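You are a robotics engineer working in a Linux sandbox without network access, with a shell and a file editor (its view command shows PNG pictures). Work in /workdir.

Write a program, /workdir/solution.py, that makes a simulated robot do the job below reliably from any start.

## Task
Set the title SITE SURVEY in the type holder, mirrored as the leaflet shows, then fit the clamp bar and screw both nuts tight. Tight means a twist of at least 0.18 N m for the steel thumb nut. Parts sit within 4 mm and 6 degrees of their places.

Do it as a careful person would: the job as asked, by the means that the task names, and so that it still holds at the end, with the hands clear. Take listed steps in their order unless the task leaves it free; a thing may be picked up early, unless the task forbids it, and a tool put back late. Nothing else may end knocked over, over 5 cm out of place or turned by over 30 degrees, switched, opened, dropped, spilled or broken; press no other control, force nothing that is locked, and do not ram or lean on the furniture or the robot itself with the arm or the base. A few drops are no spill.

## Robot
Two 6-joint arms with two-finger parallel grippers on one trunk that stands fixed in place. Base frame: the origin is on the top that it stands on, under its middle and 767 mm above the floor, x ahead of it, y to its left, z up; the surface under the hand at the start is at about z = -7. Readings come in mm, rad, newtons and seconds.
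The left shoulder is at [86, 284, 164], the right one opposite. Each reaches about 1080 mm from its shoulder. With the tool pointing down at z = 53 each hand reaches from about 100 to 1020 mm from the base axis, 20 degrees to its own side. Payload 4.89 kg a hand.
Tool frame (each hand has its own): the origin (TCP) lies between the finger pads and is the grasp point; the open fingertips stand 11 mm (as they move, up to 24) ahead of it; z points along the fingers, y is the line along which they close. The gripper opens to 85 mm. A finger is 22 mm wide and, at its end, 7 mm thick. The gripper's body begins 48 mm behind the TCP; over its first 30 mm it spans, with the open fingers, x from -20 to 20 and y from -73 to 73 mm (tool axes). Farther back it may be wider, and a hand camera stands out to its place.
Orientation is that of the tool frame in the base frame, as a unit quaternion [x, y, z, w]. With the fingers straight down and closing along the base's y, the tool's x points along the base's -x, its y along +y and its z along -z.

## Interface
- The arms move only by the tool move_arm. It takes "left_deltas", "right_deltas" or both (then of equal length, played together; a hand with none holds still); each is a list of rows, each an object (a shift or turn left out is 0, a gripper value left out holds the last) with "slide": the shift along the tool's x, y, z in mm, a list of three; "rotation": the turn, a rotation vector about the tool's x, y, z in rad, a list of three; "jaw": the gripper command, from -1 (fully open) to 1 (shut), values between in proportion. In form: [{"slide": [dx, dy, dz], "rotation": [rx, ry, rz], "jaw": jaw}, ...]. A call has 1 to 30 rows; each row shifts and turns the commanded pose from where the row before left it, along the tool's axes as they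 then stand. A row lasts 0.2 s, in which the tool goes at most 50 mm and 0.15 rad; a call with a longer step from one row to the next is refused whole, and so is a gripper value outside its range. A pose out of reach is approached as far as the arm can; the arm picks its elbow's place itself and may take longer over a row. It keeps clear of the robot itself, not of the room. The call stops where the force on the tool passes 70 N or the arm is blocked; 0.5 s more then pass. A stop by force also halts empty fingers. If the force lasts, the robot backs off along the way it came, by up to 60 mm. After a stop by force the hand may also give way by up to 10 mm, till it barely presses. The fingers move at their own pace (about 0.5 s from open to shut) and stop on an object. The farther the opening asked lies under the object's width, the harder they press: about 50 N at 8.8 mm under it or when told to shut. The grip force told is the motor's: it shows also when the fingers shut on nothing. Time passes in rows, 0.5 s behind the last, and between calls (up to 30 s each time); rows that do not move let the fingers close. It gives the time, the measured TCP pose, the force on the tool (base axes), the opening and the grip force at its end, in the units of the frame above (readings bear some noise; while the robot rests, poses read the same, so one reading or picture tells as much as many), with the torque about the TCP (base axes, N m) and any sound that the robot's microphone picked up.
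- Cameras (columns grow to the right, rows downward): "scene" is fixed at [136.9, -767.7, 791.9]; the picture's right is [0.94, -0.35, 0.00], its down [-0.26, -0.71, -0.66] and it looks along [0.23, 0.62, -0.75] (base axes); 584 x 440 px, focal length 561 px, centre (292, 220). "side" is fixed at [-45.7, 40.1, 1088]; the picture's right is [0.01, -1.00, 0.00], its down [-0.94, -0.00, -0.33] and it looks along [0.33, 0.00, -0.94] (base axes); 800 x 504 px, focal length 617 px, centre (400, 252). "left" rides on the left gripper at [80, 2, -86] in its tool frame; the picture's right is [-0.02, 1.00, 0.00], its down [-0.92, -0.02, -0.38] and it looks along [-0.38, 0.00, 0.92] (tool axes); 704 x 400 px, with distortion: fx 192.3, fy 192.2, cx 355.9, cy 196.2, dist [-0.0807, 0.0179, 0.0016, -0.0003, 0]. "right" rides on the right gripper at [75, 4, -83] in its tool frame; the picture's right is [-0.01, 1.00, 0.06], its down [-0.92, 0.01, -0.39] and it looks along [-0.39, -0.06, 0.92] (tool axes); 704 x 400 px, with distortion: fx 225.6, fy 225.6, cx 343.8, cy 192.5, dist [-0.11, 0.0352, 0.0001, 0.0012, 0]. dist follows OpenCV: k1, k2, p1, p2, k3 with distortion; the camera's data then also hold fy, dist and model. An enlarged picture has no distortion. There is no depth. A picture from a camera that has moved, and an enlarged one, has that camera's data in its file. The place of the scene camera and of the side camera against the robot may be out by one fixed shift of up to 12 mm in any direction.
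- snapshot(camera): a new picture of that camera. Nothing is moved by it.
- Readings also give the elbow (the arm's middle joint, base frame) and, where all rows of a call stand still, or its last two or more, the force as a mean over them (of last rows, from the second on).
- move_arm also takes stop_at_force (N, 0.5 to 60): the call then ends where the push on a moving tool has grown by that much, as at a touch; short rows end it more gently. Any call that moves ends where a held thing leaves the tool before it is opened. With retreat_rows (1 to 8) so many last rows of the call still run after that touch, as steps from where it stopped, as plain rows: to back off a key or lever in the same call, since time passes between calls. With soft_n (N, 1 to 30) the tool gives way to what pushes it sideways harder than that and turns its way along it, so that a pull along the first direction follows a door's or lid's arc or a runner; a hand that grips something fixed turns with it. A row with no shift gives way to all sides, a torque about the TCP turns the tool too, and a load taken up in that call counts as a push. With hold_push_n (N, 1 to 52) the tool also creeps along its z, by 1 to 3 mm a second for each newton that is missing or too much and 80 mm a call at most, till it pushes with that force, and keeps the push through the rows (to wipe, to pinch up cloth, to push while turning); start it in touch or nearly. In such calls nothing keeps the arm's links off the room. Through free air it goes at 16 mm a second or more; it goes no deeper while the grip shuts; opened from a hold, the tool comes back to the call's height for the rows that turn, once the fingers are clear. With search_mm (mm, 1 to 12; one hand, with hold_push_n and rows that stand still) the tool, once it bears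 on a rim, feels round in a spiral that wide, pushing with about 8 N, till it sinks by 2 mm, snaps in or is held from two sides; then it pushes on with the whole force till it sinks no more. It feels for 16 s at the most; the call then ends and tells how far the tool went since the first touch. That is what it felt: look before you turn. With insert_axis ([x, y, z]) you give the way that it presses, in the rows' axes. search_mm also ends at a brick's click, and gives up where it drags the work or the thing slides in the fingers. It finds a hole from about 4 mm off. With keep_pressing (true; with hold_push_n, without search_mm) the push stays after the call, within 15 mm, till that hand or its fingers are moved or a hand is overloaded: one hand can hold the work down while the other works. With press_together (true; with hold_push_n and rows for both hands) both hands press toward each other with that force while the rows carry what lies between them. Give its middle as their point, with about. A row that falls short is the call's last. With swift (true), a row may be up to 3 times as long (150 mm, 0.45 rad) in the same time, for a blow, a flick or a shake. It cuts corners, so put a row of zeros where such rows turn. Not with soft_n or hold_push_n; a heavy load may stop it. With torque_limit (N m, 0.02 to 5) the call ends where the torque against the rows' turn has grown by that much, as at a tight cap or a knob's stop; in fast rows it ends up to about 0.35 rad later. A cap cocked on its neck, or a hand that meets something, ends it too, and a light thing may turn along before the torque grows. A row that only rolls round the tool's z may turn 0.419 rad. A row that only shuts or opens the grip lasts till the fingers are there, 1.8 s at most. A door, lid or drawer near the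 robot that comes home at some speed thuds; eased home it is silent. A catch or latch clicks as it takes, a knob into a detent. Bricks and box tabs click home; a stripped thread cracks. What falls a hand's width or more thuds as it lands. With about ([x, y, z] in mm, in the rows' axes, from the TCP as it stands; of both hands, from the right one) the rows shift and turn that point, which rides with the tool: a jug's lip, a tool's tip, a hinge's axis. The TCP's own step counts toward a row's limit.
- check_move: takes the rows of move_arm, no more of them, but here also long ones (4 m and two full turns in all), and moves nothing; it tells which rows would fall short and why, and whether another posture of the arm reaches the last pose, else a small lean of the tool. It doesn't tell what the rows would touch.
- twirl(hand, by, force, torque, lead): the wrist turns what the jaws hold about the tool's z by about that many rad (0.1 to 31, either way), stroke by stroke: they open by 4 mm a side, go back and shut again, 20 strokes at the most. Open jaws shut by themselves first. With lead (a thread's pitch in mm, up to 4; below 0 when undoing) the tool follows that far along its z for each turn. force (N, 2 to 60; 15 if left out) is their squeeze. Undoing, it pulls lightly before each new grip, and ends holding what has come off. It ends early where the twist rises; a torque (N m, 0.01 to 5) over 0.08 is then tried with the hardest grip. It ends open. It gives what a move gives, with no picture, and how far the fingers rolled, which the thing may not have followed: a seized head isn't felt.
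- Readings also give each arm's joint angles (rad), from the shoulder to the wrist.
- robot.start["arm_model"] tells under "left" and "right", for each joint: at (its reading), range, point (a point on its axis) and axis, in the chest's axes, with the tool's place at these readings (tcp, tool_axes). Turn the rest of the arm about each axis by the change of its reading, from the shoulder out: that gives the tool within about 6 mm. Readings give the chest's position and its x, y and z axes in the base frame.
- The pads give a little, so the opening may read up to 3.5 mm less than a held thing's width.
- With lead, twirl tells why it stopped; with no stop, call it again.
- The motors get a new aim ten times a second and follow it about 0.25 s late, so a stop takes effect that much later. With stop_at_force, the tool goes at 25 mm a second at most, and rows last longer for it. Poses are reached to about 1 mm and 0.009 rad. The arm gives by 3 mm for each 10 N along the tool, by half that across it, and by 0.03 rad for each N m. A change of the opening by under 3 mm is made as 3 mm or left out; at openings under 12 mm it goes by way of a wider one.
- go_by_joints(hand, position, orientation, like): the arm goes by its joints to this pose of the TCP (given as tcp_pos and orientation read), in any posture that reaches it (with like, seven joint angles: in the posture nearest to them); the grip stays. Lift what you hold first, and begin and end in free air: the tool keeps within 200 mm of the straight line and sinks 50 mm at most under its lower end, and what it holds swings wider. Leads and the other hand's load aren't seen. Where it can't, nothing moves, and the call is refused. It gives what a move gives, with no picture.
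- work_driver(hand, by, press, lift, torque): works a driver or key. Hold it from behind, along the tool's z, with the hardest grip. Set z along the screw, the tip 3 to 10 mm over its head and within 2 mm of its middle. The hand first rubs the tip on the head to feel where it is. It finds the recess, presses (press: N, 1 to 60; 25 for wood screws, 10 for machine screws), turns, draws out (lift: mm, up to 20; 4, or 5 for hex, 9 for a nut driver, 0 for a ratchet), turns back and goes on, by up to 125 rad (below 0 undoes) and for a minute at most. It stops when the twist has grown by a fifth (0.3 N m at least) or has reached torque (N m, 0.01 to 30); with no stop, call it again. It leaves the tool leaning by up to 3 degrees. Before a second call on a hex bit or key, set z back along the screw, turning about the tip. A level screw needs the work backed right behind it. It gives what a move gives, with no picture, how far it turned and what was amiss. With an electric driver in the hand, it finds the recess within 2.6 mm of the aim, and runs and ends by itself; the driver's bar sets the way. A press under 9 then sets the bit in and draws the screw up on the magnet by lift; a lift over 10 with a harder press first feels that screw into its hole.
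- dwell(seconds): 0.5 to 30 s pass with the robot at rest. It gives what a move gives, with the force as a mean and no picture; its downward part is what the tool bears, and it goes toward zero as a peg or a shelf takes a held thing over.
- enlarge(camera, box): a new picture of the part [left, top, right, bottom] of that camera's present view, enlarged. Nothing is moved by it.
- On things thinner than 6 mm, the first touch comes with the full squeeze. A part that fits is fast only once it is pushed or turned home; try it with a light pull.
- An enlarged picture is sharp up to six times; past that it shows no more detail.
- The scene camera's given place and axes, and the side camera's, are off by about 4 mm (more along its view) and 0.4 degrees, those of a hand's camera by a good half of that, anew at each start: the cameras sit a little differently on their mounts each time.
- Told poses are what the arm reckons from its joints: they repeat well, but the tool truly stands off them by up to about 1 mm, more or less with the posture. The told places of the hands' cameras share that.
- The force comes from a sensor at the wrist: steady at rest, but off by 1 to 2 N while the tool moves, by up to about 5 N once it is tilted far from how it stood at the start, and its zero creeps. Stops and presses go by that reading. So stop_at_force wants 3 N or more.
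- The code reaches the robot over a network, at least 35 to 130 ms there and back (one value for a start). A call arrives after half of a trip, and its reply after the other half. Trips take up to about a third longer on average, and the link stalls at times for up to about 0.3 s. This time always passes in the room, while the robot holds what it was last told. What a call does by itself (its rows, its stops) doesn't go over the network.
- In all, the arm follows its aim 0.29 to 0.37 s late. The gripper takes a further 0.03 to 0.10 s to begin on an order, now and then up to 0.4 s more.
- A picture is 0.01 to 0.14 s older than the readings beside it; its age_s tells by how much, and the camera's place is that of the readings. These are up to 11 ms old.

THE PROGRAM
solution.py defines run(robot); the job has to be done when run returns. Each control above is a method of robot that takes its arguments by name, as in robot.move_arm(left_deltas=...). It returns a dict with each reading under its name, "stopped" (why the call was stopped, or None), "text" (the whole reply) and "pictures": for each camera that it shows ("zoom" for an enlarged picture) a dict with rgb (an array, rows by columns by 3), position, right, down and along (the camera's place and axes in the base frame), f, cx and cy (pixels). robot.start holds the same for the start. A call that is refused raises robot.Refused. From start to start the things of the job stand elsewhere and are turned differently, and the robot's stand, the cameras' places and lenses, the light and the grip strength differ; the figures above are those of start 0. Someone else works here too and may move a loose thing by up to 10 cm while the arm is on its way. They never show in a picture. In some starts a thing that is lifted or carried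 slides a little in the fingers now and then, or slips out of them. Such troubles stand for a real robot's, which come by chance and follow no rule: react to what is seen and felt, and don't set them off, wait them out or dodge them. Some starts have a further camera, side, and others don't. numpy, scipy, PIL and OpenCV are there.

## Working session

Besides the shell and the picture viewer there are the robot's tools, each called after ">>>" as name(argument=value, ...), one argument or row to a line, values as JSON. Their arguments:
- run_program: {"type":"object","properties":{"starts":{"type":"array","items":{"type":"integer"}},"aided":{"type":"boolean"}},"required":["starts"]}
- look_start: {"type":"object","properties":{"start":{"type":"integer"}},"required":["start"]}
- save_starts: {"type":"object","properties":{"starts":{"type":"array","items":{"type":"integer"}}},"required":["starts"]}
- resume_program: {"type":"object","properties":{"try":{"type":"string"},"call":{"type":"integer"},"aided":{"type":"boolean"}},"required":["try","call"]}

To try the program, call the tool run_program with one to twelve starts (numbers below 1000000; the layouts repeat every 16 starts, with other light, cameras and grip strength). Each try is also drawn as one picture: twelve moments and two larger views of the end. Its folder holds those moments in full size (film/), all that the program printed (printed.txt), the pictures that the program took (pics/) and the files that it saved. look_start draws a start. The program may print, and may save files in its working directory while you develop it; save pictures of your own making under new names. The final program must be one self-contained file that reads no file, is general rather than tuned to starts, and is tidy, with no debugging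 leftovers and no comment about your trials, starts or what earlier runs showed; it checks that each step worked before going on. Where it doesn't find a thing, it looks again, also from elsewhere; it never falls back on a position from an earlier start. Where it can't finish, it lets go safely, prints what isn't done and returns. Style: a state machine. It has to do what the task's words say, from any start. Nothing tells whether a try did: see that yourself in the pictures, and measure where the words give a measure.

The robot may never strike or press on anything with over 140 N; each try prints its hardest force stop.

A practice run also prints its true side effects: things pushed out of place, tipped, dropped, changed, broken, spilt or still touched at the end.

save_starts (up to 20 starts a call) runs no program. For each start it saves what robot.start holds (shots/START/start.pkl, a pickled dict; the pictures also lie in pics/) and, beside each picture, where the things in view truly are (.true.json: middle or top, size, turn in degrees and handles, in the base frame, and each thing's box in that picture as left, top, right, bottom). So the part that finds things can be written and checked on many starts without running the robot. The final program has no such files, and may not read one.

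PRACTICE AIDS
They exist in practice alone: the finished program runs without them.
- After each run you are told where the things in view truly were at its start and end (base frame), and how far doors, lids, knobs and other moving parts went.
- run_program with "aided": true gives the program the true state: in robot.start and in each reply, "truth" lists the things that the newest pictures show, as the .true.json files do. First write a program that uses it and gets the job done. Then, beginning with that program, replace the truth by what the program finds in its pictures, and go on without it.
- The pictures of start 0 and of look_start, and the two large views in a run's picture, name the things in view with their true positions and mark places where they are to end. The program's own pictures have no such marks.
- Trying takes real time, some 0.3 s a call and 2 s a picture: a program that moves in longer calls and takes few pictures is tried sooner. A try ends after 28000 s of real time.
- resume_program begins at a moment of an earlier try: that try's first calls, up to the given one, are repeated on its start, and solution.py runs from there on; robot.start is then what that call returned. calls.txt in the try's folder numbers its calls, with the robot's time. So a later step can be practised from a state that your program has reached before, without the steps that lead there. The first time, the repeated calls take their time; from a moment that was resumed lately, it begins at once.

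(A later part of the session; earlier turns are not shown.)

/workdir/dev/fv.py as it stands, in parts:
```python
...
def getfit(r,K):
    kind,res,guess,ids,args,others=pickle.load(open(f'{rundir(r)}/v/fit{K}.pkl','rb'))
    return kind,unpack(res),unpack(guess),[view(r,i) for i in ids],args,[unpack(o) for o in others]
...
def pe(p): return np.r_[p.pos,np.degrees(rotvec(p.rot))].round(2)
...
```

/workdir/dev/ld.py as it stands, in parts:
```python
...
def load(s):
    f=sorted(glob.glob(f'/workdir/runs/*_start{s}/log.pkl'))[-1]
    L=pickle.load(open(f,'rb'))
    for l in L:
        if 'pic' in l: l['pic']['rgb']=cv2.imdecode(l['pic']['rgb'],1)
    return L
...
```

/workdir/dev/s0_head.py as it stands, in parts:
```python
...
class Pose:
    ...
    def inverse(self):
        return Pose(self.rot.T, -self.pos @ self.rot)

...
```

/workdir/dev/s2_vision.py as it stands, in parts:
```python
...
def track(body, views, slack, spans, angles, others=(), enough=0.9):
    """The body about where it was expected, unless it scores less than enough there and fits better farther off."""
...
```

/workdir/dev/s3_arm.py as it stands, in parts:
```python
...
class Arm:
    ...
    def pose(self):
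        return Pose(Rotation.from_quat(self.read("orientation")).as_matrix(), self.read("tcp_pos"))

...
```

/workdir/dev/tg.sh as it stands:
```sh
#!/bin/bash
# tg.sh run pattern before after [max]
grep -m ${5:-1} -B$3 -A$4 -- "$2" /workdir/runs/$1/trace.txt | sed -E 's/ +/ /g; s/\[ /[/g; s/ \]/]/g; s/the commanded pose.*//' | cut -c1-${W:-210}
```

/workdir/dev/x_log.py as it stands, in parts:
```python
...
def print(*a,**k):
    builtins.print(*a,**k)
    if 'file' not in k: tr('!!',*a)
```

```bash
cd /workdir; W=170 dev/tg.sh 017_start12 "PICK 11 " 0 36 ; echo; W=170 dev/tg.sh 017_start6 "PICK 11 " 0 22 | grep -v "mv "; echo;  W=170 dev/tg.sh 017_start8 "VERIFY: the clamp" 26 1
```

```text
1085.0 PICK 11 call 903 cpu 184
1085.0 grasp 'bar' at [214. -387.2 11.6] yaw 73.8 up [0.02 -0.08 1.] sc 0.962 score 0.67 right rest [0. 0. 1.] lean 26 roll -154 play 14 room 17.79 rough 0.00
1092.6 mv l 29 [331.4 450.8 299.4] err [-1.4 0.8 0.6 0.34 -0.23 0.23] F [0.7 0.3 0.5]
1099.5 mv r 28 [240.7 -378.8 78.8] err [-0.9 -0.29 -0.66 0.08 -0.29 -0.21] F [-0.6 0.2 -0.7]
1099.5 locate #132 [304, 305] 'bar' at [213.6 -386.7 11.5] yaw 74.0 up [0.02 -0.08 1.] sc 0.962 score 0.81 [0.41 0.55 -0. 0. -0.08 0.21]
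1099.5 track #133 [304, 305] 'bar' 0.81 [0.4 0.55 -0. 0. -0.03 0.28]
1100.8 mv r 1 [232.2 -380.6 59.6] err [-0.15 -0.28 0.25 0.05 0.02 0.09] F [-0.1 0.9 -1.1]
1102.5 mv r 5 [222.8 -384.1 37.7] err [0.36 0.33 -0.67 0.03 0.13 0.09] F [-0.1 0.4 -1.5]
1103.8 grip 0.50 12.00
1105.4 mv r 4 [221.8 -384. 82.4] err [-0.82 -0.37 0.71 0.11 0.01 -0.02] F [-0.6 0.9 -2.1] off [-6.11 426.41 36.94]
1105.4 PUT_DOWN 11 call 913 cpu 184
1115.7 call 916 move_arm stopped in row 9 (right hand): the held thing left the tool; 
1115.7 !! PUT_DOWN: the right arm stopped: stopped in row 9 (right hand): the held thing left the tool; 
1115.7 RECOVER 11 call 916 cpu 185
1117.0 grip 26.50 26.90
1117.0 RECHECK 11 call 917 cpu 185
1118.6 mv r 4 [411. -181.1 51.8] err [-0.34 0.4 -0.44 -0.16 -0.02 -0.32] F [-0.1 0. -0.1]
1122.5 mv r 15 [410.8 -181.3 51.4] err [0.66 -0.15 -0.04 0. 0. 0.03] F [0.2 0.6 0.1]
1124.2 mv r 4 [247.5 -163.8 88.1] err [-0.19 0.11 0.56 0.34 -0.23 0.19] F [-0.1 0.7 0.1]
1127.3 mv r 11 [247.8 -163.5 89.6] err [0.42 0.48 -0.94 0. 0. 0.27] F [-0.1 0.2 -0.8]
1127.3 locate #134 [306, 307, 308, 309] 'bar' at [335.9 -189.9 1.9] yaw -1.3 up [-0.15 -0.67 0.73] sc 0.962 score 0.16 [9.79 -19.44 -5.14 -25.92 -6.06 1.9]
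1147.7 mv r 6 [426.3 -24.4 75.] err [1.67 -1.14 0.07 -0.09 0.24 -0.34] F [-0.6 0. -0.2]
1150.8 mv r 11 [428. -26.7 75.4] err [-0.46 -0.7 -0.33 -0.12 0.23 -0.06] F [-0.7 -0.1 -0.7]
1152.5 mv r 4 [268.3 31.8 74.6] err [0.12 0.11 0.47 0.06 -0.58 0.26] F [0.4 0. 0.1]
1155.6 mv r 11 [268.5 31.8 74.2] err [0.14 0.08 0.87 0.5 0.12 -0.11] F [-0.1 0.2 -0.2]
1155.6 locate #135 [310, 311, 312, 313] 'holder' at [352.6 0.6 10.1] yaw 160.3 up [0. -0. 1.] sc 0.962 score 0.56 [-5.12 0.48 0. -0. -0. 0.18]
1155.6 CHOOSE 11 call 941 cpu 205
1155.6 SURVEY 11 call 941 cpu 205
1162.6 mv r 27 [352.3 -413.5 230.1] err [-0.27 -0.34 -1.95 0.08 0.1 0.01] F [-0.3 0.4 -0.6]
1163.9 mv r 2 [351.5 -324.1 227.8] err [-0.16 0.46 0.43 -0.08 0.26 -0.01] F [0.2 0.3 -0.8]
1165.3 mv r 2 [351.9 -233.9 228.5] err [-0.21 0.06 -0.3 -0.09 0.09 0.07] F [0.5 0.1 -0.2]
1166.7 mv r 2 [351.7 -143.6 229.4] err [-0.31 0.26 -1.24 0.08 -0.06 0.01] F [-0.2 -0.3 -0.3]
1168.1 mv r 2 [351.5 -54.8 228.2] err [0.61 0.46 0.18 0.02 0.02 -0.16] F [0.4 0. -0.9]
1169.6 mv r 3 [352.9 35.7 228.6] err [0.21 -0.94 -0.31 -0.1 0.1 0.15] F [0. -0.2 -0.3]
1171.2 mv r 3 [350.9 125.3 229.2] err [0.72 1.06 -0.82 0.19 -0.31 -0.22] F [0.8 0.4 -0.8]
1175.8 mv r 18 [328.7 -450. 299.3] err [1.3 0. 0.7 -0.23 0.23 0.23] F [0.4 -0.1 -0.6]
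1179.0 mv l 12 [348. 419.9 232.8] err [-0.09 0.14 -0.46 0.1 -0.06 -0.15] F [0.2 1.5 1.3]

 851.1 PICK 11 call 672 cpu 119
 851.1 grasp 'bar' at [186.1 -307.7 14.8] yaw 167.4 up [-0.06 0. 1.] sc 0.971 score 0.89 right rest [0. 0. 1.] lean 19 roll -158 play 14 room 16.92 rough 0.00
 864.5 track #132 [204, 205] 'bar' 0.98 [-0.08 0.19 -0. 0.01 -0. 0.08]
 869.0 grip 0.62 12.00
 870.5 PUT_DOWN 11 call 682 cpu 119
 879.2 track #133 [206, 207] 'bar' 0.99 [0.02 0.11 -0.18 0.56 -0.23 -0.21]
 885.5 call 689 move_arm stopped in row 16 (right hand): the force on the tool changed by as much as was asked; 
 885.5 touch True [0.38 0.51 3.73] [-0.1 -0.8 -0.3]
 886.9 grip 21.62 21.60
 888.4 RECHECK 11 call 691 cpu 121
 897.9 locate #134 [208, 209, 210, 211] 'bar' at [380.9 -99.2 8.3] yaw 0.4 up [0. -0. 1.] sc 0.971 score 0.95 [0.44 0.21 0.38 -0.13 -0.02 0.35]

 712.6 CHOOSE 11 call 578 cpu 84
 712.6 PICK 11 call 578 cpu 84
 712.6 grasp 'bar' at [390.2 -421.9 14.] yaw 167.3 up [-0.01 -0.52 0.85] sc 1.083 score 0.85 right rest None lean 31 roll -50 play 14 room 25.00 rough 0.00
 716.4 mv l 11 [330. 450.4 299.] err [0. 0.4 1. 0.23 -0.23 0.11] F [0.1 -0.7 -0.2]
 720.0 mv r 14 [382. -455.1 74.5] err [0.37 -0.11 0.11 0.16 0.17 -0.11] F [-0.4 0.2 0.5]
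 720.0 track #120 [158, 159] 'bar' 0.97 [0.6 0.6 0.42 0. -0.46 -0.12]
 721.0 mv r 1 [383.9 -446.2 57.6] err [-0.08 -0.27 -0.31 -0.08 -0.28 0.34] F [-0.3 0.1 0.5]
 722.9 mv r 6 [387.1 -434.1 36.1] err [-0.62 0.17 -0.44 0.15 0.21 -0.27] F [0. 0.1 0.3]
 724.0 mv r 2 [387.6 -433. 36.2] err [0.44 0.42 0.09 -0.58 0.11 -0.14] F [-0.5 0. 0.1]
 725.0 mv r 2 [386.8 -433.5 36.4] err [-0.02 -0.25 -0.42 -0.01 -0.29 0.09] F [-0.3 0. -0.1]
 726.3 grip 2.07 14.00
 727.8 mv r 4 [386.4 -433. 80.6] err [-0.08 -0.49 0.89 -0. -0. -0.] F [-0.1 -0.2 -1.5] off [333. -201.53 41.72]
 727.8 FIT_BAR 11 call 590 cpu 84
 732.9 mv r 22 [302.9 -38.3 84.8] err [1.08 1.11 0.22 0.23 -0.19 -0.16] F [0.4 0.3 -0.9] off [-0.98 -0.96 41.77]
 732.9 track #121 [160, 161] 'bar' 1.00 [1.01 -0.16 -0.04 0.96 -0.09 -0.25]
 732.9 locate #122 [160, 161] 'holder' at [318. -25.7 7.7] yaw -46.1 up [-0. 0. 1.] sc 1.083 score 0.77 [0.54 0.28 0. -0. -0. 0.17]
 732.9 track #123 [160, 161] 'holder' 0.77 [0.53 1.14 -0. -0. 0. 0.17]
 735.2 mv r 5 [305.6 -37.6 60.6] err [0.52 -0.61 0.49 0.09 -0.25 0.01] F [0. 0.1 -1.] off [0.67 -0.37 17.51]
 736.5 mv r 2 [306.2 -36.5 61.9] err [-0.66 -0.23 -0.83 -0.36 0.55 0.] F [-0.3 -0.1 -1.1] off [0.01 0.33 18.78]
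 740.6 touch False [0.24 -0.3 0.3] [0.3 0.5 -0.4]
 741.8 grip 23.07 23.20
 743.3 mv r 4 [305.2 -36.6 87.3] err [0.48 0.12 0.5 0. 0. 0.] F [0. 0. -0.2]
 743.3 VERIFY 11 call 599 cpu 84
 743.3 locate #124 [162] 'holder' at [316.9 -26.2 7.7] yaw -45.8 up [-0. 0. 1.] sc 1.083 score 0.46 [-0.48 -1.98 0. 0. 0. 0.3]
 743.3 track #125 [162] 'holder' 0.46 [-0.48 -1.98 0. 0. 0. 0.3]
 743.3 track #126 [163, 164] 'bar' 0.92 [0.21 2.34 -0.02 0.24 0.02 -0.25]
 743.3 !! VERIFY: the clamp bar does not show in its seat.
 743.3 RECOVER 11 call 602 cpu 85
```

```bash
cd /workdir; W=200 dev/tg.sh 017_start9 "PICK 7 " 0 400 | grep "grasp\|!!" | head -12; cd dev; python3 fv.py 017_start26 c4 s330 14 21 63
```

```text
 711.1 grasp 'R' at [264.4 -363. 14.9] yaw 167.3 up [0. -0. 1.] sc 1.043 score 0.94 right rest [0. 0. 1.] lean 20 roll -106 play 14 room 3.07 rough 0.91
 740.7 grasp 'R' at [479.6 -398. 9.3] yaw -179.7 up [0. -0. 1.] sc 1.043 score 0.84 right rest [0. 0. 1.] lean 0 roll -74 play 14 room 25.00 rough 0.00
 765.6 grasp 'R' at [480.6 -400.7 9.2] yaw -180.0 up [-0. 0. 1.] sc 1.043 score 0.85 right rest [0. 0. 1.] lean 0 roll -74 play 14 room 25.00 rough 0.00
 789.4 grasp 'R' at [479.9 -400. 9.6] yaw -179.8 up [-0. 0. 1.] sc 1.043 score 0.85 right rest [0. 0. 1.] lean 0 roll -74 play 14 room 25.00 rough 0.00
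 814.2 grasp 'R' at [480. -401. 9.5] yaw -179.7 up [0. -0. 1.] sc 1.043 score 0.80 right rest [0. 0. 1.] lean 0 roll -74 play 14 room 25.00 rough 0.00
 838.6 grasp 'R' at [480.2 -400.4 9.3] yaw -179.0 up [-0. -0. 1.] sc 1.043 score 0.87 right rest [0. 0. 1.] lean 0 roll -73 play 14 room 25.00 rough 0.00
 863.5 grasp 'R' at [480.7 -400. 8.9] yaw -179.4 up [-0. -0. 1.] sc 1.043 score 0.86 right rest [0. 0. 1.] lean 0 roll -74 play 14 room 25.00 rough 0.00
 887.9 grasp 'R' at [479.8 -399.8 9.3] yaw -179.6 up [-0. -0. 1.] sc 1.043 score 0.85 right rest [0. 0. 1.] lean 0 roll -74 play 14 room 25.00 rough 0.00
 912.0 grasp 'R' at [479.9 -400.1 9.1] yaw -179.7 up [0. -0. 1.] sc 1.043 score 0.87 right rest [0. 0. 1.] lean 0 roll -74 play 14 room 25.00 rough 0.00
 936.3 grasp 'R' at [480.8 -400.2 9.4] yaw -179.6 up [0. -0. 1.] sc 1.043 score 0.85 right rest [0. 0. 1.] lean 0 roll -74 play 14 room 25.00 rough 0.00
 960.9 grasp 'R' at [480.4 -400.4 9.3] yaw -179.9 up [-0. 0. 1.] sc 1.043 score 0.79 right rest [0. 0. 1.] lean 0 roll -74 play 14 room 25.00 rough 0.00
 985.3 grasp 'R' at [479.5 -400.8 8.8] yaw 180.0 up [0. 0. 1.] sc 1.043 score 0.88 right rest [0. 0. 1.] lean 0 roll -74 play 14 room 25.00 rough 0.00
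```

View /workdir/pics/a.png

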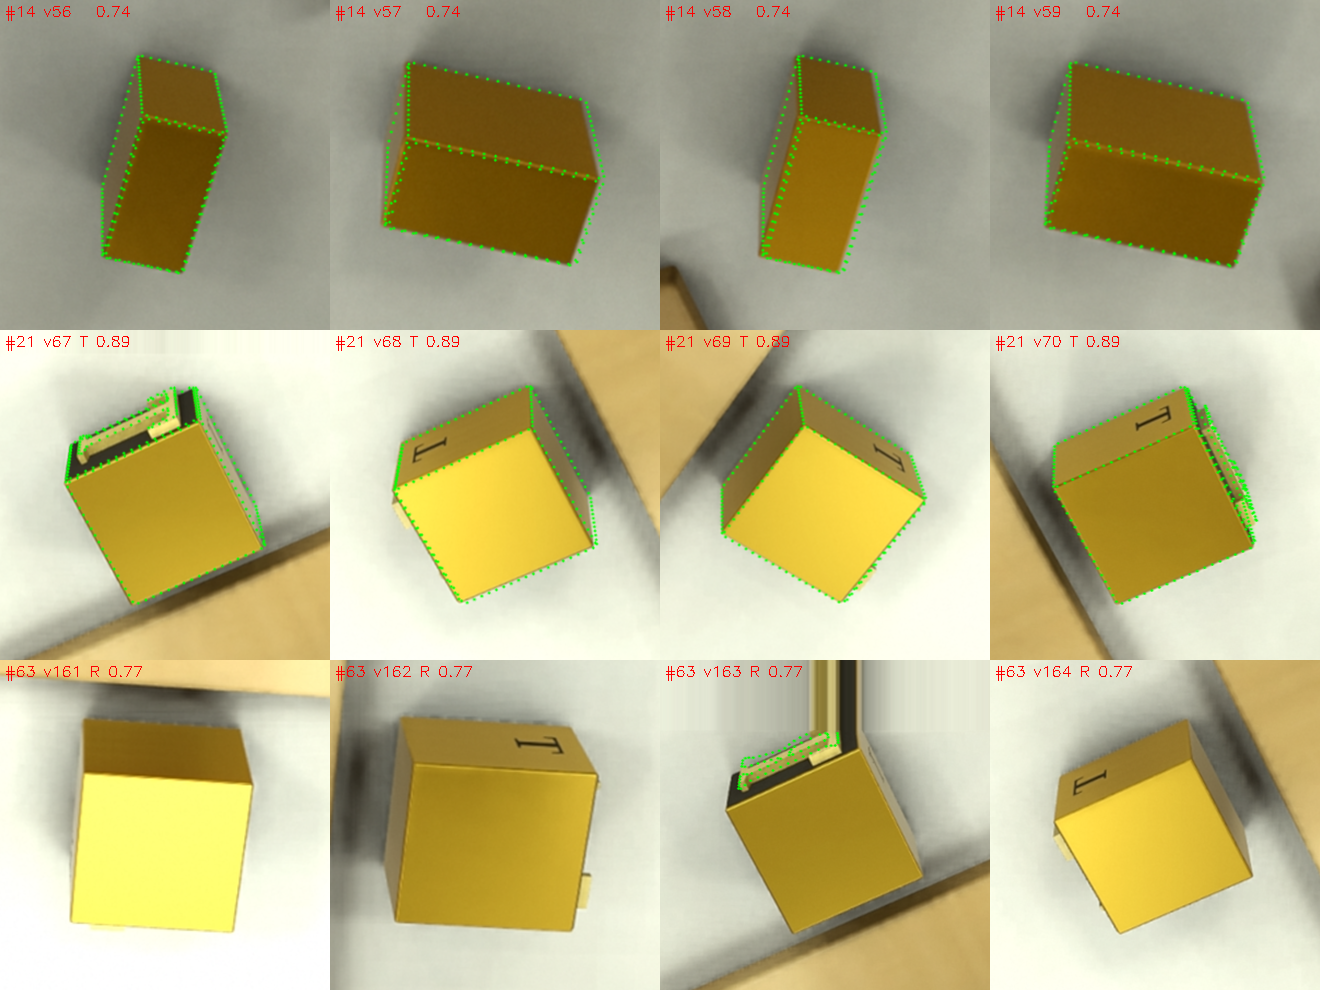

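```bash
cd /workdir; for s in 12 26 8 13; do grep -n "left the tool" runs/017_start$s/calls.txt | cut -c1-420; done; sed -n '914,917p' runs/017_start12/calls.txt | cut -c1-300; W=150 dev/tg.sh 017_start26 "PUT_DOWN: the right arm stopped" 12 12 | grep -v "mv r [0-9] .*[0-9]]$";  W=150 dev/tg.sh 017_start12 "Y is not where" 4 12 | grep -v " mv "; grep "'bar'" runs/017_start12/trace.txt | grep -v grasp | sed -n '4,9p' | cut -c1-150
```

```text
914 1106.6 s check_move
915 1113.3 s move_arm
916 1115.7 s move_arm
917 1117.0 s move_arm
 468.8 locate #56 [120, 121, 122, 123] 'holder' at [451.7 45.7 12.4] yaw -61.3 up [-0. 0. 1.] sc 0.984 score 0.79 [0.26 0.02 -0. -0. -0. 0.02]
 468.8 CHOOSE 1 call 396 cpu 100
 468.8 PICK 1 call 396 cpu 100
 468.8 grasp 'I' at [196.8 -223.2 9.] yaw 71.3 up [0. 0. 1.] sc 0.984 score 0.79 right rest [0. 0. 1.] lean 12 roll 149 play 14 room 25.00 rough 0.25
 474.4 mv r 10 [210.1 -227. 75.] err [-0.2 -0.67 -1.08 0.09 -0.23 0.06] F [0.5 -0.1 0.5]
 474.4 track #57 [124] 'I' 1.00 [-0.01 -0.66 0. 0. -0. 0.18] 0.57
 479.7 grip -2.16 10.00
 481.3 PUT_DOWN 1 call 403 cpu 101
 483.1 call 405 move_arm stopped in row 5 (right hand): the held thing left the tool; 
 483.1 !! PUT_DOWN: the right arm stopped: stopped in row 5 (right hand): the held thing left the tool; 
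 483.1 RECOVER 1 call 405 cpu 101
 484.5 grip 23.84 24.00
 484.5 RECHECK 1 call 406 cpu 101
 494.1 mv r 33 [293.6 -110.4 74.1] err [-0.27 -0.5 0.03 0.28 -0.23 -0.11] F [0. -0.1 0.4]
 494.1 identify #58 [125, 126] ' ' at [297.5 -131.6 -5.3] yaw -91.0 up [0. -0. 1.] sc 0.984 score 0.40 0.00
 505.2 mv r 33 [493.4 -30. 77.] err [-0.03 -0.32 0.4 0.25 0.05 0.22] F [-0.4 -0.6 0.4]
 510.0 mv r 11 [409.6 121.3 77.3] err [0.68 0.18 0.1 -0.23 -0.34 -0.08] F [0.1 -0.5 0.3]
 510.0 locate #59 [127, 128, 129, 130] 'holder' at [451.7 45.9 12.4] yaw -61.4 up [-0. 0. 1.] sc 0.984 score 0.68 [-0.23 0.07 0. -0. 0. -0.05]
 510.0 CHOOSE 1 call 426 cpu 103
 837.9 grasp 'Y' at [351.6 154.1 15.9] yaw -47.9 up [0. -0. 1.] sc 0.962 score 0.74 right rest None lean 0 roll -99 play 14 room 25.00 rough 0.00
 844.6 locate #113 [212] 'Y' at [345.5 152.7 15.9] yaw -46.5 up [-0. 0. 1.] sc 0.962 score 0.52 [-3.05 -5.49 -0. 0. 0. 1.33]
 844.6 track #114 [212] 'Y' 0.52 [-3.05 -5.49 -0. 0. 0. 1.33] -0.29
 844.6 !! PICK: the letter Y is not where it was.
 844.6 RECOVER 10 call 666 cpu 143
 846.1 grip 38.40 38.40
 846.1 RECHECK 10 call 667 cpu 143
 851.0 identify #115 [213, 214] 'Y' at [343.4 154.8 15.] yaw -48.8 up [-0. -0. 1.] sc 0.962 score 0.87 0.40
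 861.5 locate #116 [215, 216, 217, 218] 'holder' at [349.5 2.9 10.1] yaw 160.9 up [-0. 0. 1.] sc 0.962 score 0.40 [-1.66 0.25 0. -0. -0. 0.58]
 861.5 CHOOSE 10 call 685 cpu 145
1099.5    locate #132 [304, 305] 'bar' at [ 213.6 -386.7   11.5] yaw 74.0 up [ 0.02 -0.08  1.  ] sc 0.962 score 0.81 [ 0.41  0.55 -0.    0.   -0.08  0
1099.5   track #133 [304, 305] 'bar' 0.81 [ 0.4   0.55 -0.    0.   -0.03  0.28]
1127.3    locate #134 [306, 307, 308, 309] 'bar' at [ 335.9 -189.9    1.9] yaw -1.3 up [-0.15 -0.67  0.73] sc 0.962 score 0.16 [  9.79 -19.44  -5.14 -
1208.9    locate #136 [342, 343, 344, 345] 'bar' at [ 277.1 -185.    18.8] yaw 137.7 up [-0.   -0.01  1.  ] sc 0.962 score 0.60 [-0.18  1.25 -1.82 -0.
1258.1    locate #140 [351, 352] 'bar' at [ 277.5 -184.4   18.8] yaw 137.6 up [-0.   -0.01  1.  ] sc 0.962 score 0.60 [ 0.1  -0.72  0.    0.   -0.01 -
1258.1   track #141 [351, 352] 'bar' 0.60 [ 0.11 -0.72  0.    0.   -0.   -0.17]
```

View /workdir/runs/017_start12/film.png

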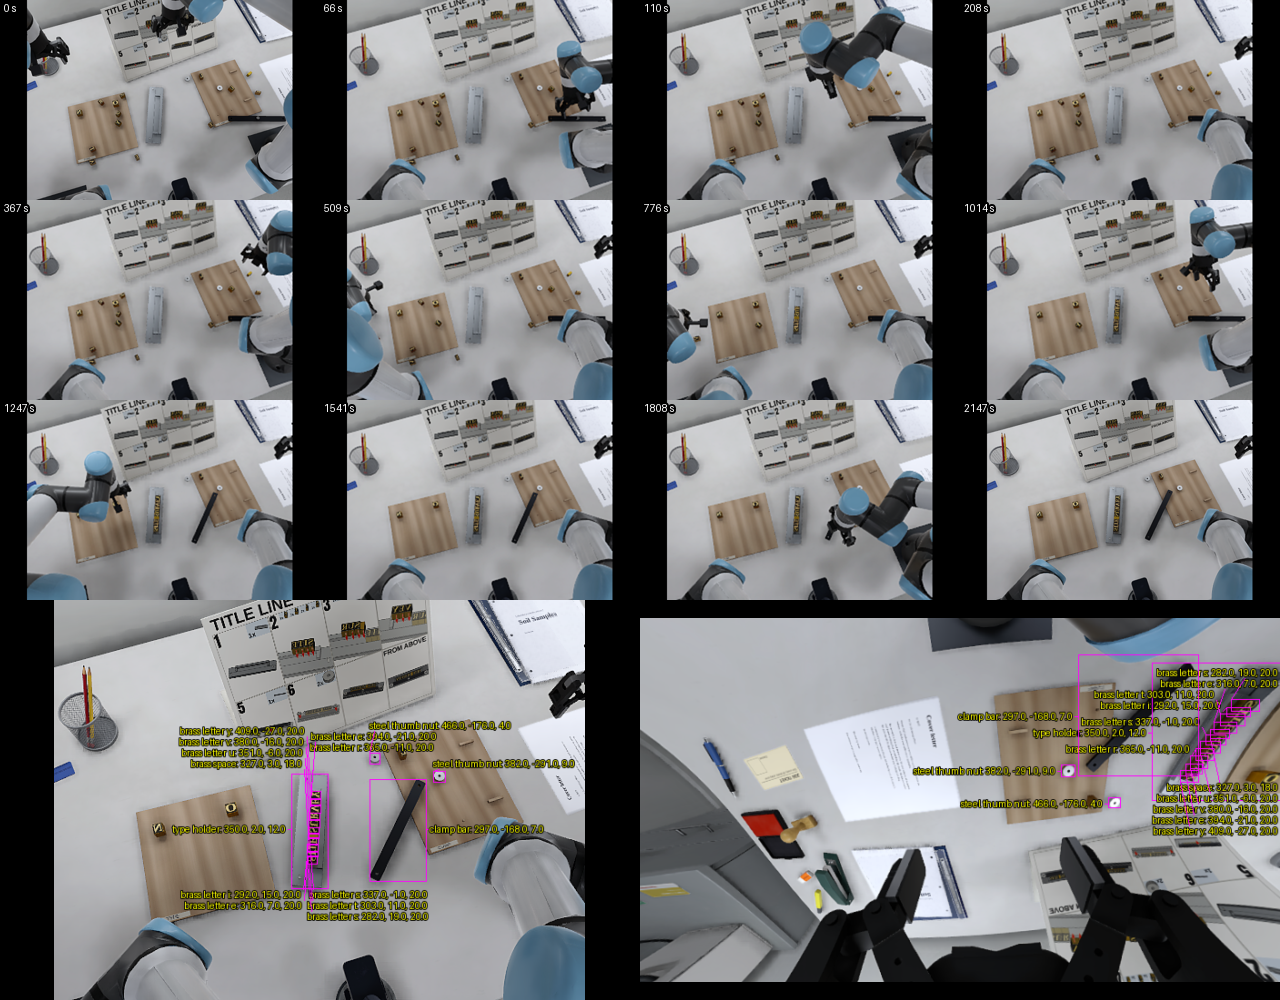

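```bash
cd /workdir; for s in 2 6 8 9 12 13 15 26; do echo "start $s: cal $(grep ' cal ' runs/017_start$s/trace.txt | awk '{printf "%s ",$3}' | cut -c1-60) | $(grep -m1 "locate.*'holder'" runs/017_start$s/trace.txt | sed -E 's/ +/ /g; s/.* at//; s/up.*sc /sc /' | cut -c1-60) | tracks: $(grep "track.*'holder'" runs/017_start$s/trace.txt | sed -E "s/.*'holder' 0.([0-9]+).*/\1/" | tr '\n' ' ')"; done; cd dev; cat > t22.py <<'EOF'
from fv import *
for s in (2,6,8,9,12,13,15,26):
    r=f'017_start{s}';kind,res,guess,V,args,others=getfit(r,1)
    t=[t for t in V[0].l['truth'] if 'holder' in t['name']][0]
    st=pickle.load(open(f'../shots/{s}/start.pkl','rb'))
    print(s,'true',t['centre'],t['size'],t['foot_top_z'],'est z %.1f len %.1f'%(res.pose.pos[2],res.scale*256),'f',[round(st['pictures'][a]['f']) for a in('left','right')])
    for v in V:
        b=track(res,[v],(2,2,0,0,0,.7),(4,4,0),(0,0,2));print('    ',v.l['arm'][0],'%.2f'%b.score,pe(res.pose.inverse()@b.pose)[[0,1,5]],end='')
    print()
EOF
python3 t22.py
```

```text
start 2: cal 0.98 0.99  |  [ 368.4 -101. 8.1] yaw 175.9 sc 0.949 score 0.84 [-0.49 0.9 | tracks: 81 89 75 83 78 82 79 82 76 77 81 81 79 80 81 71 84 80 75 77 78 81 79 82 70 85 59 72 74 83 66 73 
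start 6: cal 0.98 1.00  |  [356.4 21.3 12.6] yaw -179.3 sc 0.971 score 0.79 [ 0.14 0.7 | tracks: 86 88 76 80 79 79 80 69 77 80 65 72 74 70 79 81 82 76 82 76 68 71 82 55 72 75 75 75 73 
start 8: cal 0.99 0.96  |  [318.2 -24.6 7.7] yaw -46.1 sc 1.083 score 0.72 [ 0.65 1.06 | tracks: 69 80 75 79 72 73 67 82 81 70 76 71 77 72 77 73 75 73 74 72 70 75 73 77 46 83 76 76 81 66 
start 9: cal 0.99 0.99  |  [331.6 58.6 11.8] yaw 33.3 sc 1.043 score 0.56 [-1.46 -0.82 | tracks: 71 72 76 70 65 73 68 72 57 68 74 65 70 68 
start 12: cal 0.99 0.98  |  [ 200.3 -384.2 7.4] yaw 73.4 sc 0.902 score 0.22 [-0.55 -5. | tracks: 74 72 71 71 73 74 74 78 74 79 67 72 70 70 74 73 65 76 74 75 63 67 
start 13: cal 0.98 0.80 0.99  |  [381.9 31.5 -3.1] yaw -119.3 sc 1.103 score 0.40 [ 2.03 -5. | tracks: 75 77 81 82 81 73 75 80 84 89 83 88 79 86 74 74 73 77 86 83 
start 15: cal 1.00 1.00  |  [401.8 59.2 12.5] yaw 156.9 sc 0.972 score 0.70 [-2.76 0.01 | tracks: 83 82 67 68 68 74 85 81 72 83 84 82 75 77 83 79 85 79 71 52 81 85 72 59 84 85 77 78 72 
start 26: cal 0.96 0.95  |  [451.8 45.8 12.4] yaw -61.3 sc 0.984 score 0.75 [ 0.07 -0.3 | tracks: 80 72 71 79 60 64 74 79 
2 true [369.0, -101.0, 7.0] [243.0, 61.0, 27.0] [-6.0, 21.0] est z -5.4 len 242.9 f [189, 218]
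     r 0.86 [-0.05  0.01  0.02]     r 0.87 [-0.15 -0.05 -0.02]     r 0.90 [ 0.03  0.22 -0.14]     r 0.80 [ 0.43  0.07 -0.15]
6 true [356.0, 22.0, 11.0] [249.0, 62.0, 28.0] [-2.0, 25.0] est z -1.2 len 248.6 f [201, 240]
     r 0.82 [ 0.02 -0.05  0.01]     r 0.81 [ 0.24  0.29 -0.12]     r 0.75 [-0.14 -0.23 -0.16]     r 0.85 [-0.21  0.07  0.08]
8 true [318.0, -25.0, 7.0] [277.0, 69.0, 31.0] [-8.0, 23.0] est z -7.7 len 277.1 f [235, 208]
     r 0.75 [ 0.38 -0.29  0.13]     r 0.75 [-0.34  0.06 -0.1 ]     r 0.79 [-0.23  0.42  0.25]     r 0.79 [0.16 0.25 0.2 ]
9 true [333.0, 59.0, 12.0] [262.0, 65.0, 29.0] [-2.0, 27.0] est z -3.1 len 267.0 f [236, 225]
     r 0.75 [3.8  0.7  0.31]     r 0.51 [ 2.11 -0.95  0.13]     r 0.66 [ 0.22 -0.72  0.02]     r 0.76 [ 0.15 -0.52  0.64]
12 true [351.0, 3.0, 12.0] [241.0, 60.0, 27.0] [-2.0, 25.0] est z -5.4 len 230.8 f [207, 228]
     r 0.47 [-1.55  0.82  0.79]     r 0.30 [-0.1  -0.92  0.18]     r 0.23 [ 1.5   0.01 -0.41]     r 0.27 [ 2.06 -1.24  0.06]
13 true [383.0, 25.0, 11.0] [255.0, 64.0, 28.0] [-3.0, 25.0] est z -18.8 len 282.2 f [243, 204]
     r 0.52 [ 0.01  0.86 -0.09]     r 0.70 [-0.24 -1.48 -0.19]     r 0.44 [ 1.83 -1.33 -0.05]     r 0.52 [ 2.51 -0.15 -0.08]
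15 true [400.0, 60.0, 12.0] [253.0, 63.0, 28.0] [-2.0, 26.0] est z -1.3 len 248.7 f [216, 221]
     r 0.81 [0.02 0.07 0.08]     r 0.69 [-0.06 -0.04 -0.09]     r 0.59 [0.26 0.73 0.05]     r 0.88 [ 3.71  0.04 -0.02]
26 true [451.0, 45.0, 11.0] [252.0, 63.0, 28.0] [-3.0, 25.0] est z -1.6 len 251.9 f [236, 232]
     r 0.86 [ 0.26 -0.23  0.15]     r 0.73 [-0.05 -0.14  0.12]     r 0.65 [-0.33  0.34  0.25]     r 0.81 [0.12 0.12 0.07]
```

```bash
cd /workdir; for s in 2 15 26; do W=190 dev/tg.sh 017_start$s "no clear way" 3 0 3 | grep "grasp\|!!\| mv "; done; W=190 dev/tg.sh 017_start9 "no clear way" 10 0 1 | grep "grasp\|!!"; grep -n "grasp 'S'\|grasp 'R'" runs/017_start12/trace.txt | sed -E 's/ +/ /g' | cut -c1-190; grep "identify.*'Y'" runs/017_start12/trace.txt | head -3| sed -E 's/ +/ /g'; for s in 2 8 13; do W=150 dev/tg.sh 017_start$s "sits badly" 1 0 3 | grep track; done; W=170 dev/tg.sh 017_start13 "SET_PIECE: the left arm stopped" 6 32 | grep -v "locate\|CHOOSE"
```

```text
 506.3 !! PICK: the left arm has no clear way.
 531.5 !! PICK: the left arm has no clear way.
 563.6 !! PICK: the left arm has no clear way.
 400.0 !! PICK: the left arm has no clear way.
 438.5 !! PICK: the left arm has no clear way.
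 438.5 !! RECHECK: the left arm has no clear way.
 366.1 grasp 'T' at [233.8 409.9 15.4] yaw -168.9 up [-0. -0. 1.] sc 1.043 score 0.81 left rest [0. 0. 1.] lean 16 roll 158 play 14 room 14.50 rough 0.70
 378.1 !! PUT_DOWN: the left arm has no clear way.
153: 463.9 grasp 'S' at [388.9 145. 15. ] yaw 45.2 up [-0. 0. 1.] sc 0.962 score 0.85 left rest [0. 0. 1.] lean 0 roll 157 play 14 room 10.84 rough 0.20
174: 490.6 grasp 'S' at [463.6 110.3 14.8] yaw 20.6 up [ 0. -0. 1.] sc 0.962 score 0.88 left rest [0. 0. 1.] lean 0 roll 133 play 14 room 17.04 rough 0.00
196: 516.9 grasp 'S' at [360.6 400.6 8.1] yaw 28.8 up [ 0. -0. 1.] sc 0.962 score 0.91 left rest None lean 0 roll 6 play 14 room 25.00 rough 0.00
329: 655.8 grasp 'S' at [479.9 400.2 8.2] yaw 30.2 up [ 0. -0. 1.] sc 0.962 score 0.92 left rest None lean 0 roll 14 play 14 room 25.00 rough 0.00
383: 719.9 grasp 'R' at [459.7 201.3 14.3] yaw -58.2 up [0. 0. 1.] sc 0.962 score 0.90 left rest None lean 0 roll -47 play 14 room 19.36 rough 0.00
 432.7 identify #21 [140, 141] 'Y' at [351.6 154.1 15.9] yaw -47.9 up [ 0. -0. 1.] sc 0.962 score 0.74 0.40
 851.0 identify #115 [213, 214] 'Y' at [343.4 154.8 15. ] yaw -48.8 up [-0. -0. 1.] sc 0.962 score 0.87 0.40
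 369.0 track #56 [101] ' ' 0.91 [-2.19 0.91 -0.21 -0.26 -0.69 0.07] 0.00
 433.3 track #70 [113] 'S' 0.85 [-2. 0.15 -0.1 -0.36 -0.33 0.02] 0.20
 364.1 track #51 [95] ' ' 0.85 [-1.73 -0.11 -0.05 -0.02 -0.86 0.04] 0.00
1074.2 track #138 [178] 'nut' 0.91 [3.57 0.14 -2.7 0. -3.8 -0.]
 448.9 track #52 [117] 'I' 1.00 [-2.1 0.35 -0.24 0.36 0.29 0.18] 0.05
 337.9 track #34 [94] 'holder' 0.75 [0.72 0.35 0. 0. -0. -0.13]
 339.4 mv l 1 [357.2 -35.9 76.6] err [0.5 -0.24 -0.61 0.37 -0.18 -0.08] F [0.5 -0.2 -0.7] off [-3.39 -1.77 32.62]
 339.4 track #35 [95] 'S' 0.99 [-0.33 -0.25 -0.15 0.11 -0.71 0.16] 0.14
 341.3 mv l 5 [355.6 -39.6 55.5] err [-0.43 -0.14 0.93 -0.08 0.37 -0.14] F [1.1 1.2 0.2] off [-0.52 -1.38 11.27]
 342.8 call 272 move_arm stopped in row 4 (left hand): the force on the tool changed by as much as was asked; 
 342.8 !! SET_PIECE: the left arm stopped: stopped in row 4 (left hand): the force on the tool changed by as much as was asked; 
 342.8 RECOVER 0 call 272 cpu 75
 344.1 mv l 3 [355.8 -39.7 88.3] err [0.04 -0.14 0.01 0. 0. 0.] F [1.1 0.3 -0.8] off [-0. -1.12 44.14]
 344.1 PUT_DOWN 0 call 273 cpu 75
 346.2 mv l 4 [222.6 23.7 78.7] err [-0.25 0.01 -0.43 -0.06 0.12 -0.14] F [0.7 0. -0.4] off [10.27 -148.34 34.49]
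 346.2 track #36 [96] 'S' 0.91 [0.08 0.54 -0.19 -0.39 -0.13 0.19] 0.05
 348.6 mv l 7 [222.4 24. 47.] err [-0.1 0.46 0.47 0.09 -0.29 0.19] F [0.9 0.2 0.] off [10.37 -148.01 2.62]
 351.7 call 278 move_arm stopped in row 13 (left hand): the force on the tool changed by as much as was asked; 
 351.7 touch True [0.55 -0.41 5.13] [0.4 0.1 0.4]
 353.0 grip 29.86 29.60
 354.6 mv l 4 [221.4 24. 79.7] err [0.11 -0.73 -0.21 -0.16 0.04 -0.] F [0.7 0.6 -0.1]
 354.6 RECHECK 0 call 280 cpu 75
 355.8 mv l 2 [221.3 19.3 73.5] err [0.02 0.74 0.11 0.38 0.26 -0.36] F [0.9 0.9 0.4]
 359.1 mv l 11 [219.8 19.8 73.4] err [0.84 -0.03 0.21 0.09 -0.13 -0.13] F [0.1 0.6 -1.]
 359.1 identify #37 [97, 98] 'S' at [220.4 19.2 8.4] yaw -120.3 up [0. 0. 1.] sc 0.994 score 0.98 0.43
 362.3 mv l 5 [427.6 99.2 75.5] err [-0.9 -0.43 0.28 0.02 0.11 0.29] F [-0.4 1.1 0.2]
 365.5 mv l 11 [427.3 99.8 76.4] err [-0.01 0.38 -0.62 -0.06 0.1 0.3] F [0.3 0.1 -0.1]
 367.6 mv l 4 [340.6 -52. 76.1] err [0.08 -0.05 -0.32 -0.11 -0.23 -0.04] F [-0.2 0.3 0.2]
 370.9 mv l 11 [340.8 -52.5 75.6] err [-0.27 -0.35 0.18 0. 0. -0.22] F [0.8 0.4 0.5]
 370.9 PICK 0 call 298 cpu 77
 370.9 grasp 'S' at [220.4 19.2 8.4] yaw -120.3 up [0. 0. 1.] sc 0.994 score 0.98 left rest None lean 0 roll -71 play 14 room 25.00 rough 0.00
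 375.4 mv l 14 [223.9 24.4 80.1] err [0.31 0.41 -0.92 -0.26 -0.01 0.18] F [0.5 0.2 -0.6]
 375.4 track #39 [103] 'S' 0.98 [-0.22 0.11 -0. -0. -0. -0.] 0.30
 376.5 mv l 1 [223.2 24.4 59.5] err [-0.27 -0.31 -0.32 0.61 0.09 0.08] F [0.1 0.5 0.]
 378.4 mv l 6 [223.9 24.3 34.5] err [0. 0.35 -0.32 -0.1 -0.06 0.08] F [0.9 0.2 0.4]
 379.8 grip 8.86 8.00
 379.8 !! PICK: the fingers did not close on the letter S.
 379.8 RECOVER 0 call 304 cpu 77
 381.1 grip 34.86 34.80
 382.6 mv l 4 [223.9 24.9 78.9] err [0.53 -0.14 0.5 -0. -0. -0.] F [0.5 0.2 -0.3]
 382.6 RECHECK 0 call 306 cpu 77
```

```bash
cd /workdir; for s in 2 15 26 9; do W=200 dev/tg.sh 017_start$s "no clear way" 16 0 2 | grep "grasp\|!!\|check_m" | sed -E 's/call [0-9]+ //' | awk '{k=$2 $3} k!=p||k!~/check/{print} {p=k}'; done; cd dev; cat > moved.py <<'EOF'
"""when did things move, from the logged truth"""
import sys,pickle,glob,numpy as np
for r in sys.argv[1:]:
    d=f'/workdir/runs/{r}/v';N=len([f for f in glob.glob(d+'/*.pkl') if f.split('/')[-1][0].isdigit()]);known=[];out=[]
    for n in range(N):
        l=pickle.load(open(f'{d}/{n}.pkl','rb'));tcp=l['tool'][1]
        for t in l['truth'] or []:
            if 'centre' not in t or not any(k in t['name'] for k in('brass','nut','clamp','leaflet','pencil')): continue
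            c=np.array(t['centre']);same=[k for k in known if k[0]==t['name']]
            near=min(same,key=lambda k:np.linalg.norm(k[1]-c),default=None)
            if near is None or np.linalg.norm(near[1]-c)>1.9:
                if near is not None and near[2] and np.linalg.norm(near[1]-c)<105 and c[2]<near[1][2]+8: out.append(f"v{n} {t['name'][-8:]} {near[1].astype(int)}->{c.astype(int)}");near[2]=False
                known.append([t['name'],c,n<34])
    print(r,'; '.join(out))
EOF
python3 moved.py 017_start{2,6,8,9,12,13,15,26}
```

```text
 506.3 grasp 'U' at [199. 20.3 2.5] yaw 3.4 up [-1. 0. -0.] sc 0.949 score 0.95 left rest [0. 0. 1.] lean 53 roll -33 play 14 room 18.87 rough 0.00
 506.3 check_move left hand would fall short: row 27, 28, 29 (row 27: the arm would meet the other arm; short by 52.0 mm and 0.017 rad; no clear posture reaches the last pose from here; it do
 506.3 !! PICK: the left arm has no clear way.
 531.5 grasp 'U' at [199.1 20.3 2.5] yaw -6.0 up [-1. 0. -0.] sc 0.949 score 0.94 left rest [0. 0. 1.] lean 49 roll 144 play 14 room 10.93 rough 0.00
 531.5 check_move left hand would fall short: row 24, 25, 26, 27, 28, 29 (row 24: the arm would meet the other arm; short by 15.0 mm and 0.209 rad; no clear posture reaches the last pose from
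 531.5 !! PICK: the left arm has no clear way.
 563.6 grasp 'E' at [218.3 -208.7 13.4] yaw 117.9 up [-0.02 -0.48 0.88] sc 0.972 score 0.97 left rest None lean 29 roll 15 play 14 room 14.04 rough 0.01
 563.6 check_move left hand would fall short: row 7, 8 (row 7: the arm would meet the other arm; short by 39.0 mm and 0.087 rad; no clear posture reaches the last pose from here)
 563.6 !! PICK: the left arm has no clear way.
 400.0 grasp 'I' at [197.1 -223.3 8.5] yaw 71.7 up [0. 0. 1.] sc 0.984 score 0.91 left rest None lean 0 roll 138 play 14 room 25.00 rough 0.00
 400.0 check_move left hand would fall short: row 14, 15, 16, 17 (row 14: the arm would meet the other arm; short by 22.0 mm and 0.14 rad; no clear posture reaches the last pose from here)
 400.0 !! PICK: the left arm has no clear way.
 431.5 grasp 'I' at [196.2 -223. 10.2] yaw -108.8 up [0. -0. 1.] sc 0.984 score 0.75 left rest None lean 0 roll -43 play 14 room 25.00 rough 0.00
 438.5 check_move left hand would fall short: row 20, 21 (row 20: the arm would meet the other arm; short by 6.0 mm and 0.0 rad; no clear posture reaches the last pose from here; it does with
 438.5 !! PICK: the left arm has no clear way.
 366.1 grasp 'T' at [233.8 409.9 15.4] yaw -168.9 up [-0. -0. 1.] sc 1.043 score 0.81 left rest [0. 0. 1.] lean 16 roll 158 play 14 room 14.50 rough 0.70
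 378.1 !! PUT_DOWN: the left arm has no clear way.
 379.9 !! PUT_DOWN: the left arm has no clear way.
017_start2 
017_start6 v36 letter r [ 382 -216   15]->[ 442 -218   15]
017_start8 v0 humb nut [ 426 -348    4]->[ 465 -379    4]
017_start9 v0 letter s [173 268  15]->[219 265  15]
017_start12 v0 letter s [464 110  15]->[389 145  15]; v199 letter y [352 154  15]->[344 155  15]; v199 letter n [439 294  16]->[431 296  16]; v203 letter o [437 145  16]->[432 146  16]
017_start13 v231 letter n [403 380  14]->[401 380  14]
017_start15 
017_start26 v0 letter e [370 324  15]->[450 371  15]; v125 letter i [ 197 -224    8]->[ 245 -176   14]
```

```bash
cd /workdir; W=190 dev/tg.sh 017_start12 "\[199" 22 1 | grep -v "locate\|CHOOSE"; W=190 dev/tg.sh 017_start13 "\[231" 14 0 | grep "grasp\|grip\|track"; cd dev; python3 fv.py 017_start12 c2 s400 v198 v199
```

```text
 583.0 mv l 3 [282.8 272.1 85.4] err [0.49 0.11 0.2 0. -0. -0.11] F [0. 0.7 -0.6] off [111.85 -235.47 42.19]
 583.0 SET_PIECE 2 call 476 cpu 133
 585.2 mv l 7 [346.8 -3.5 88.1] err [0.5 -0.01 -0.06 0.04 -0.15 0.07] F [-0.3 1.4 -0.4] off [-39.59 0.19 44.88]
 585.2 track #52 [169] 'holder' 0.73 [1.07 0.35 0. 0. 0. -0.13]
 586.6 mv l 1 [312.3 10.4 75.5] err [-0.42 0.37 -0.3 0.08 0.08 -0.06] F [0.6 0.8 -0.1] off [-3.37 -1.61 32.3]
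 586.6 track #53 [170] 'T' 1.00 [-0.28 -0.64 -0.44 0.13 0.71 0.15] 0.11
 588.5 mv l 5 [309.8 9.4 55.3] err [-0.54 -0.67 0.18 -0.25 0.03 -0.22] F [0.6 0.9 0.2] off [-1.21 -0.77 11.72]
 590.6 mv l 7 [309. 9.4 45.4] err [0.24 0.66 -0.61 0.22 0.06 0.14] F [0.2 1.2 0.2] off [-0.44 -0.23 1.82]
 591.5 mv l 1 [308.3 9.7 45.] err [-0.3 0.41 -0.82 -0.05 -0.12 0.01] F [2.8 3.6 2.8] off [0.2 -0.44 1.4]
 593.3 grip 29.19 29.60
 594.8 mv l 4 [308. 8.7 89.4] err [0.46 -1.04 0.5 -0.02 -0.11 -0.] F [0.4 1. -0.3]
 594.8 VERIFY 2 call 486 cpu 134
 594.8 track #55 [171] 'holder' 0.74 [-0.22 -0.15 -0. 0. 0. 0.13]
 594.8 track #56 [172] 'T' 1.00 [0.1 -0.25 -0.02 -0.03 -0.04 -0.12] 0.29
 594.8 PICK 3 call 488 cpu 134
 594.8 grasp 'E' at [201. 117. 8.9] yaw -80.9 up [-0. -0. 1.] sc 0.962 score 0.89 left rest None lean 0 roll -40 play 14 room 25.00 rough 0.00
 597.8 mv l 8 [200.4 123. 79.5] err [0.36 0.4 0.26 0.09 -0.07 0.18] F [0.3 0.1 0.6]
 597.8 track #58 [173] 'E' 0.76 [0.01 -0.72 -0. 0. -0. 0.07] 0.17
 598.9 mv l 1 [199.2 122.6 59.9] err [0.17 -0.13 -0.14 0.4 0.11 0.16] F [0.4 0.8 0.6]
 600.8 mv l 6 [199.3 122.9 34.6] err [0.45 0.02 0.16 -0.07 -0.09 -0.32] F [0. 1. 0.5]
```

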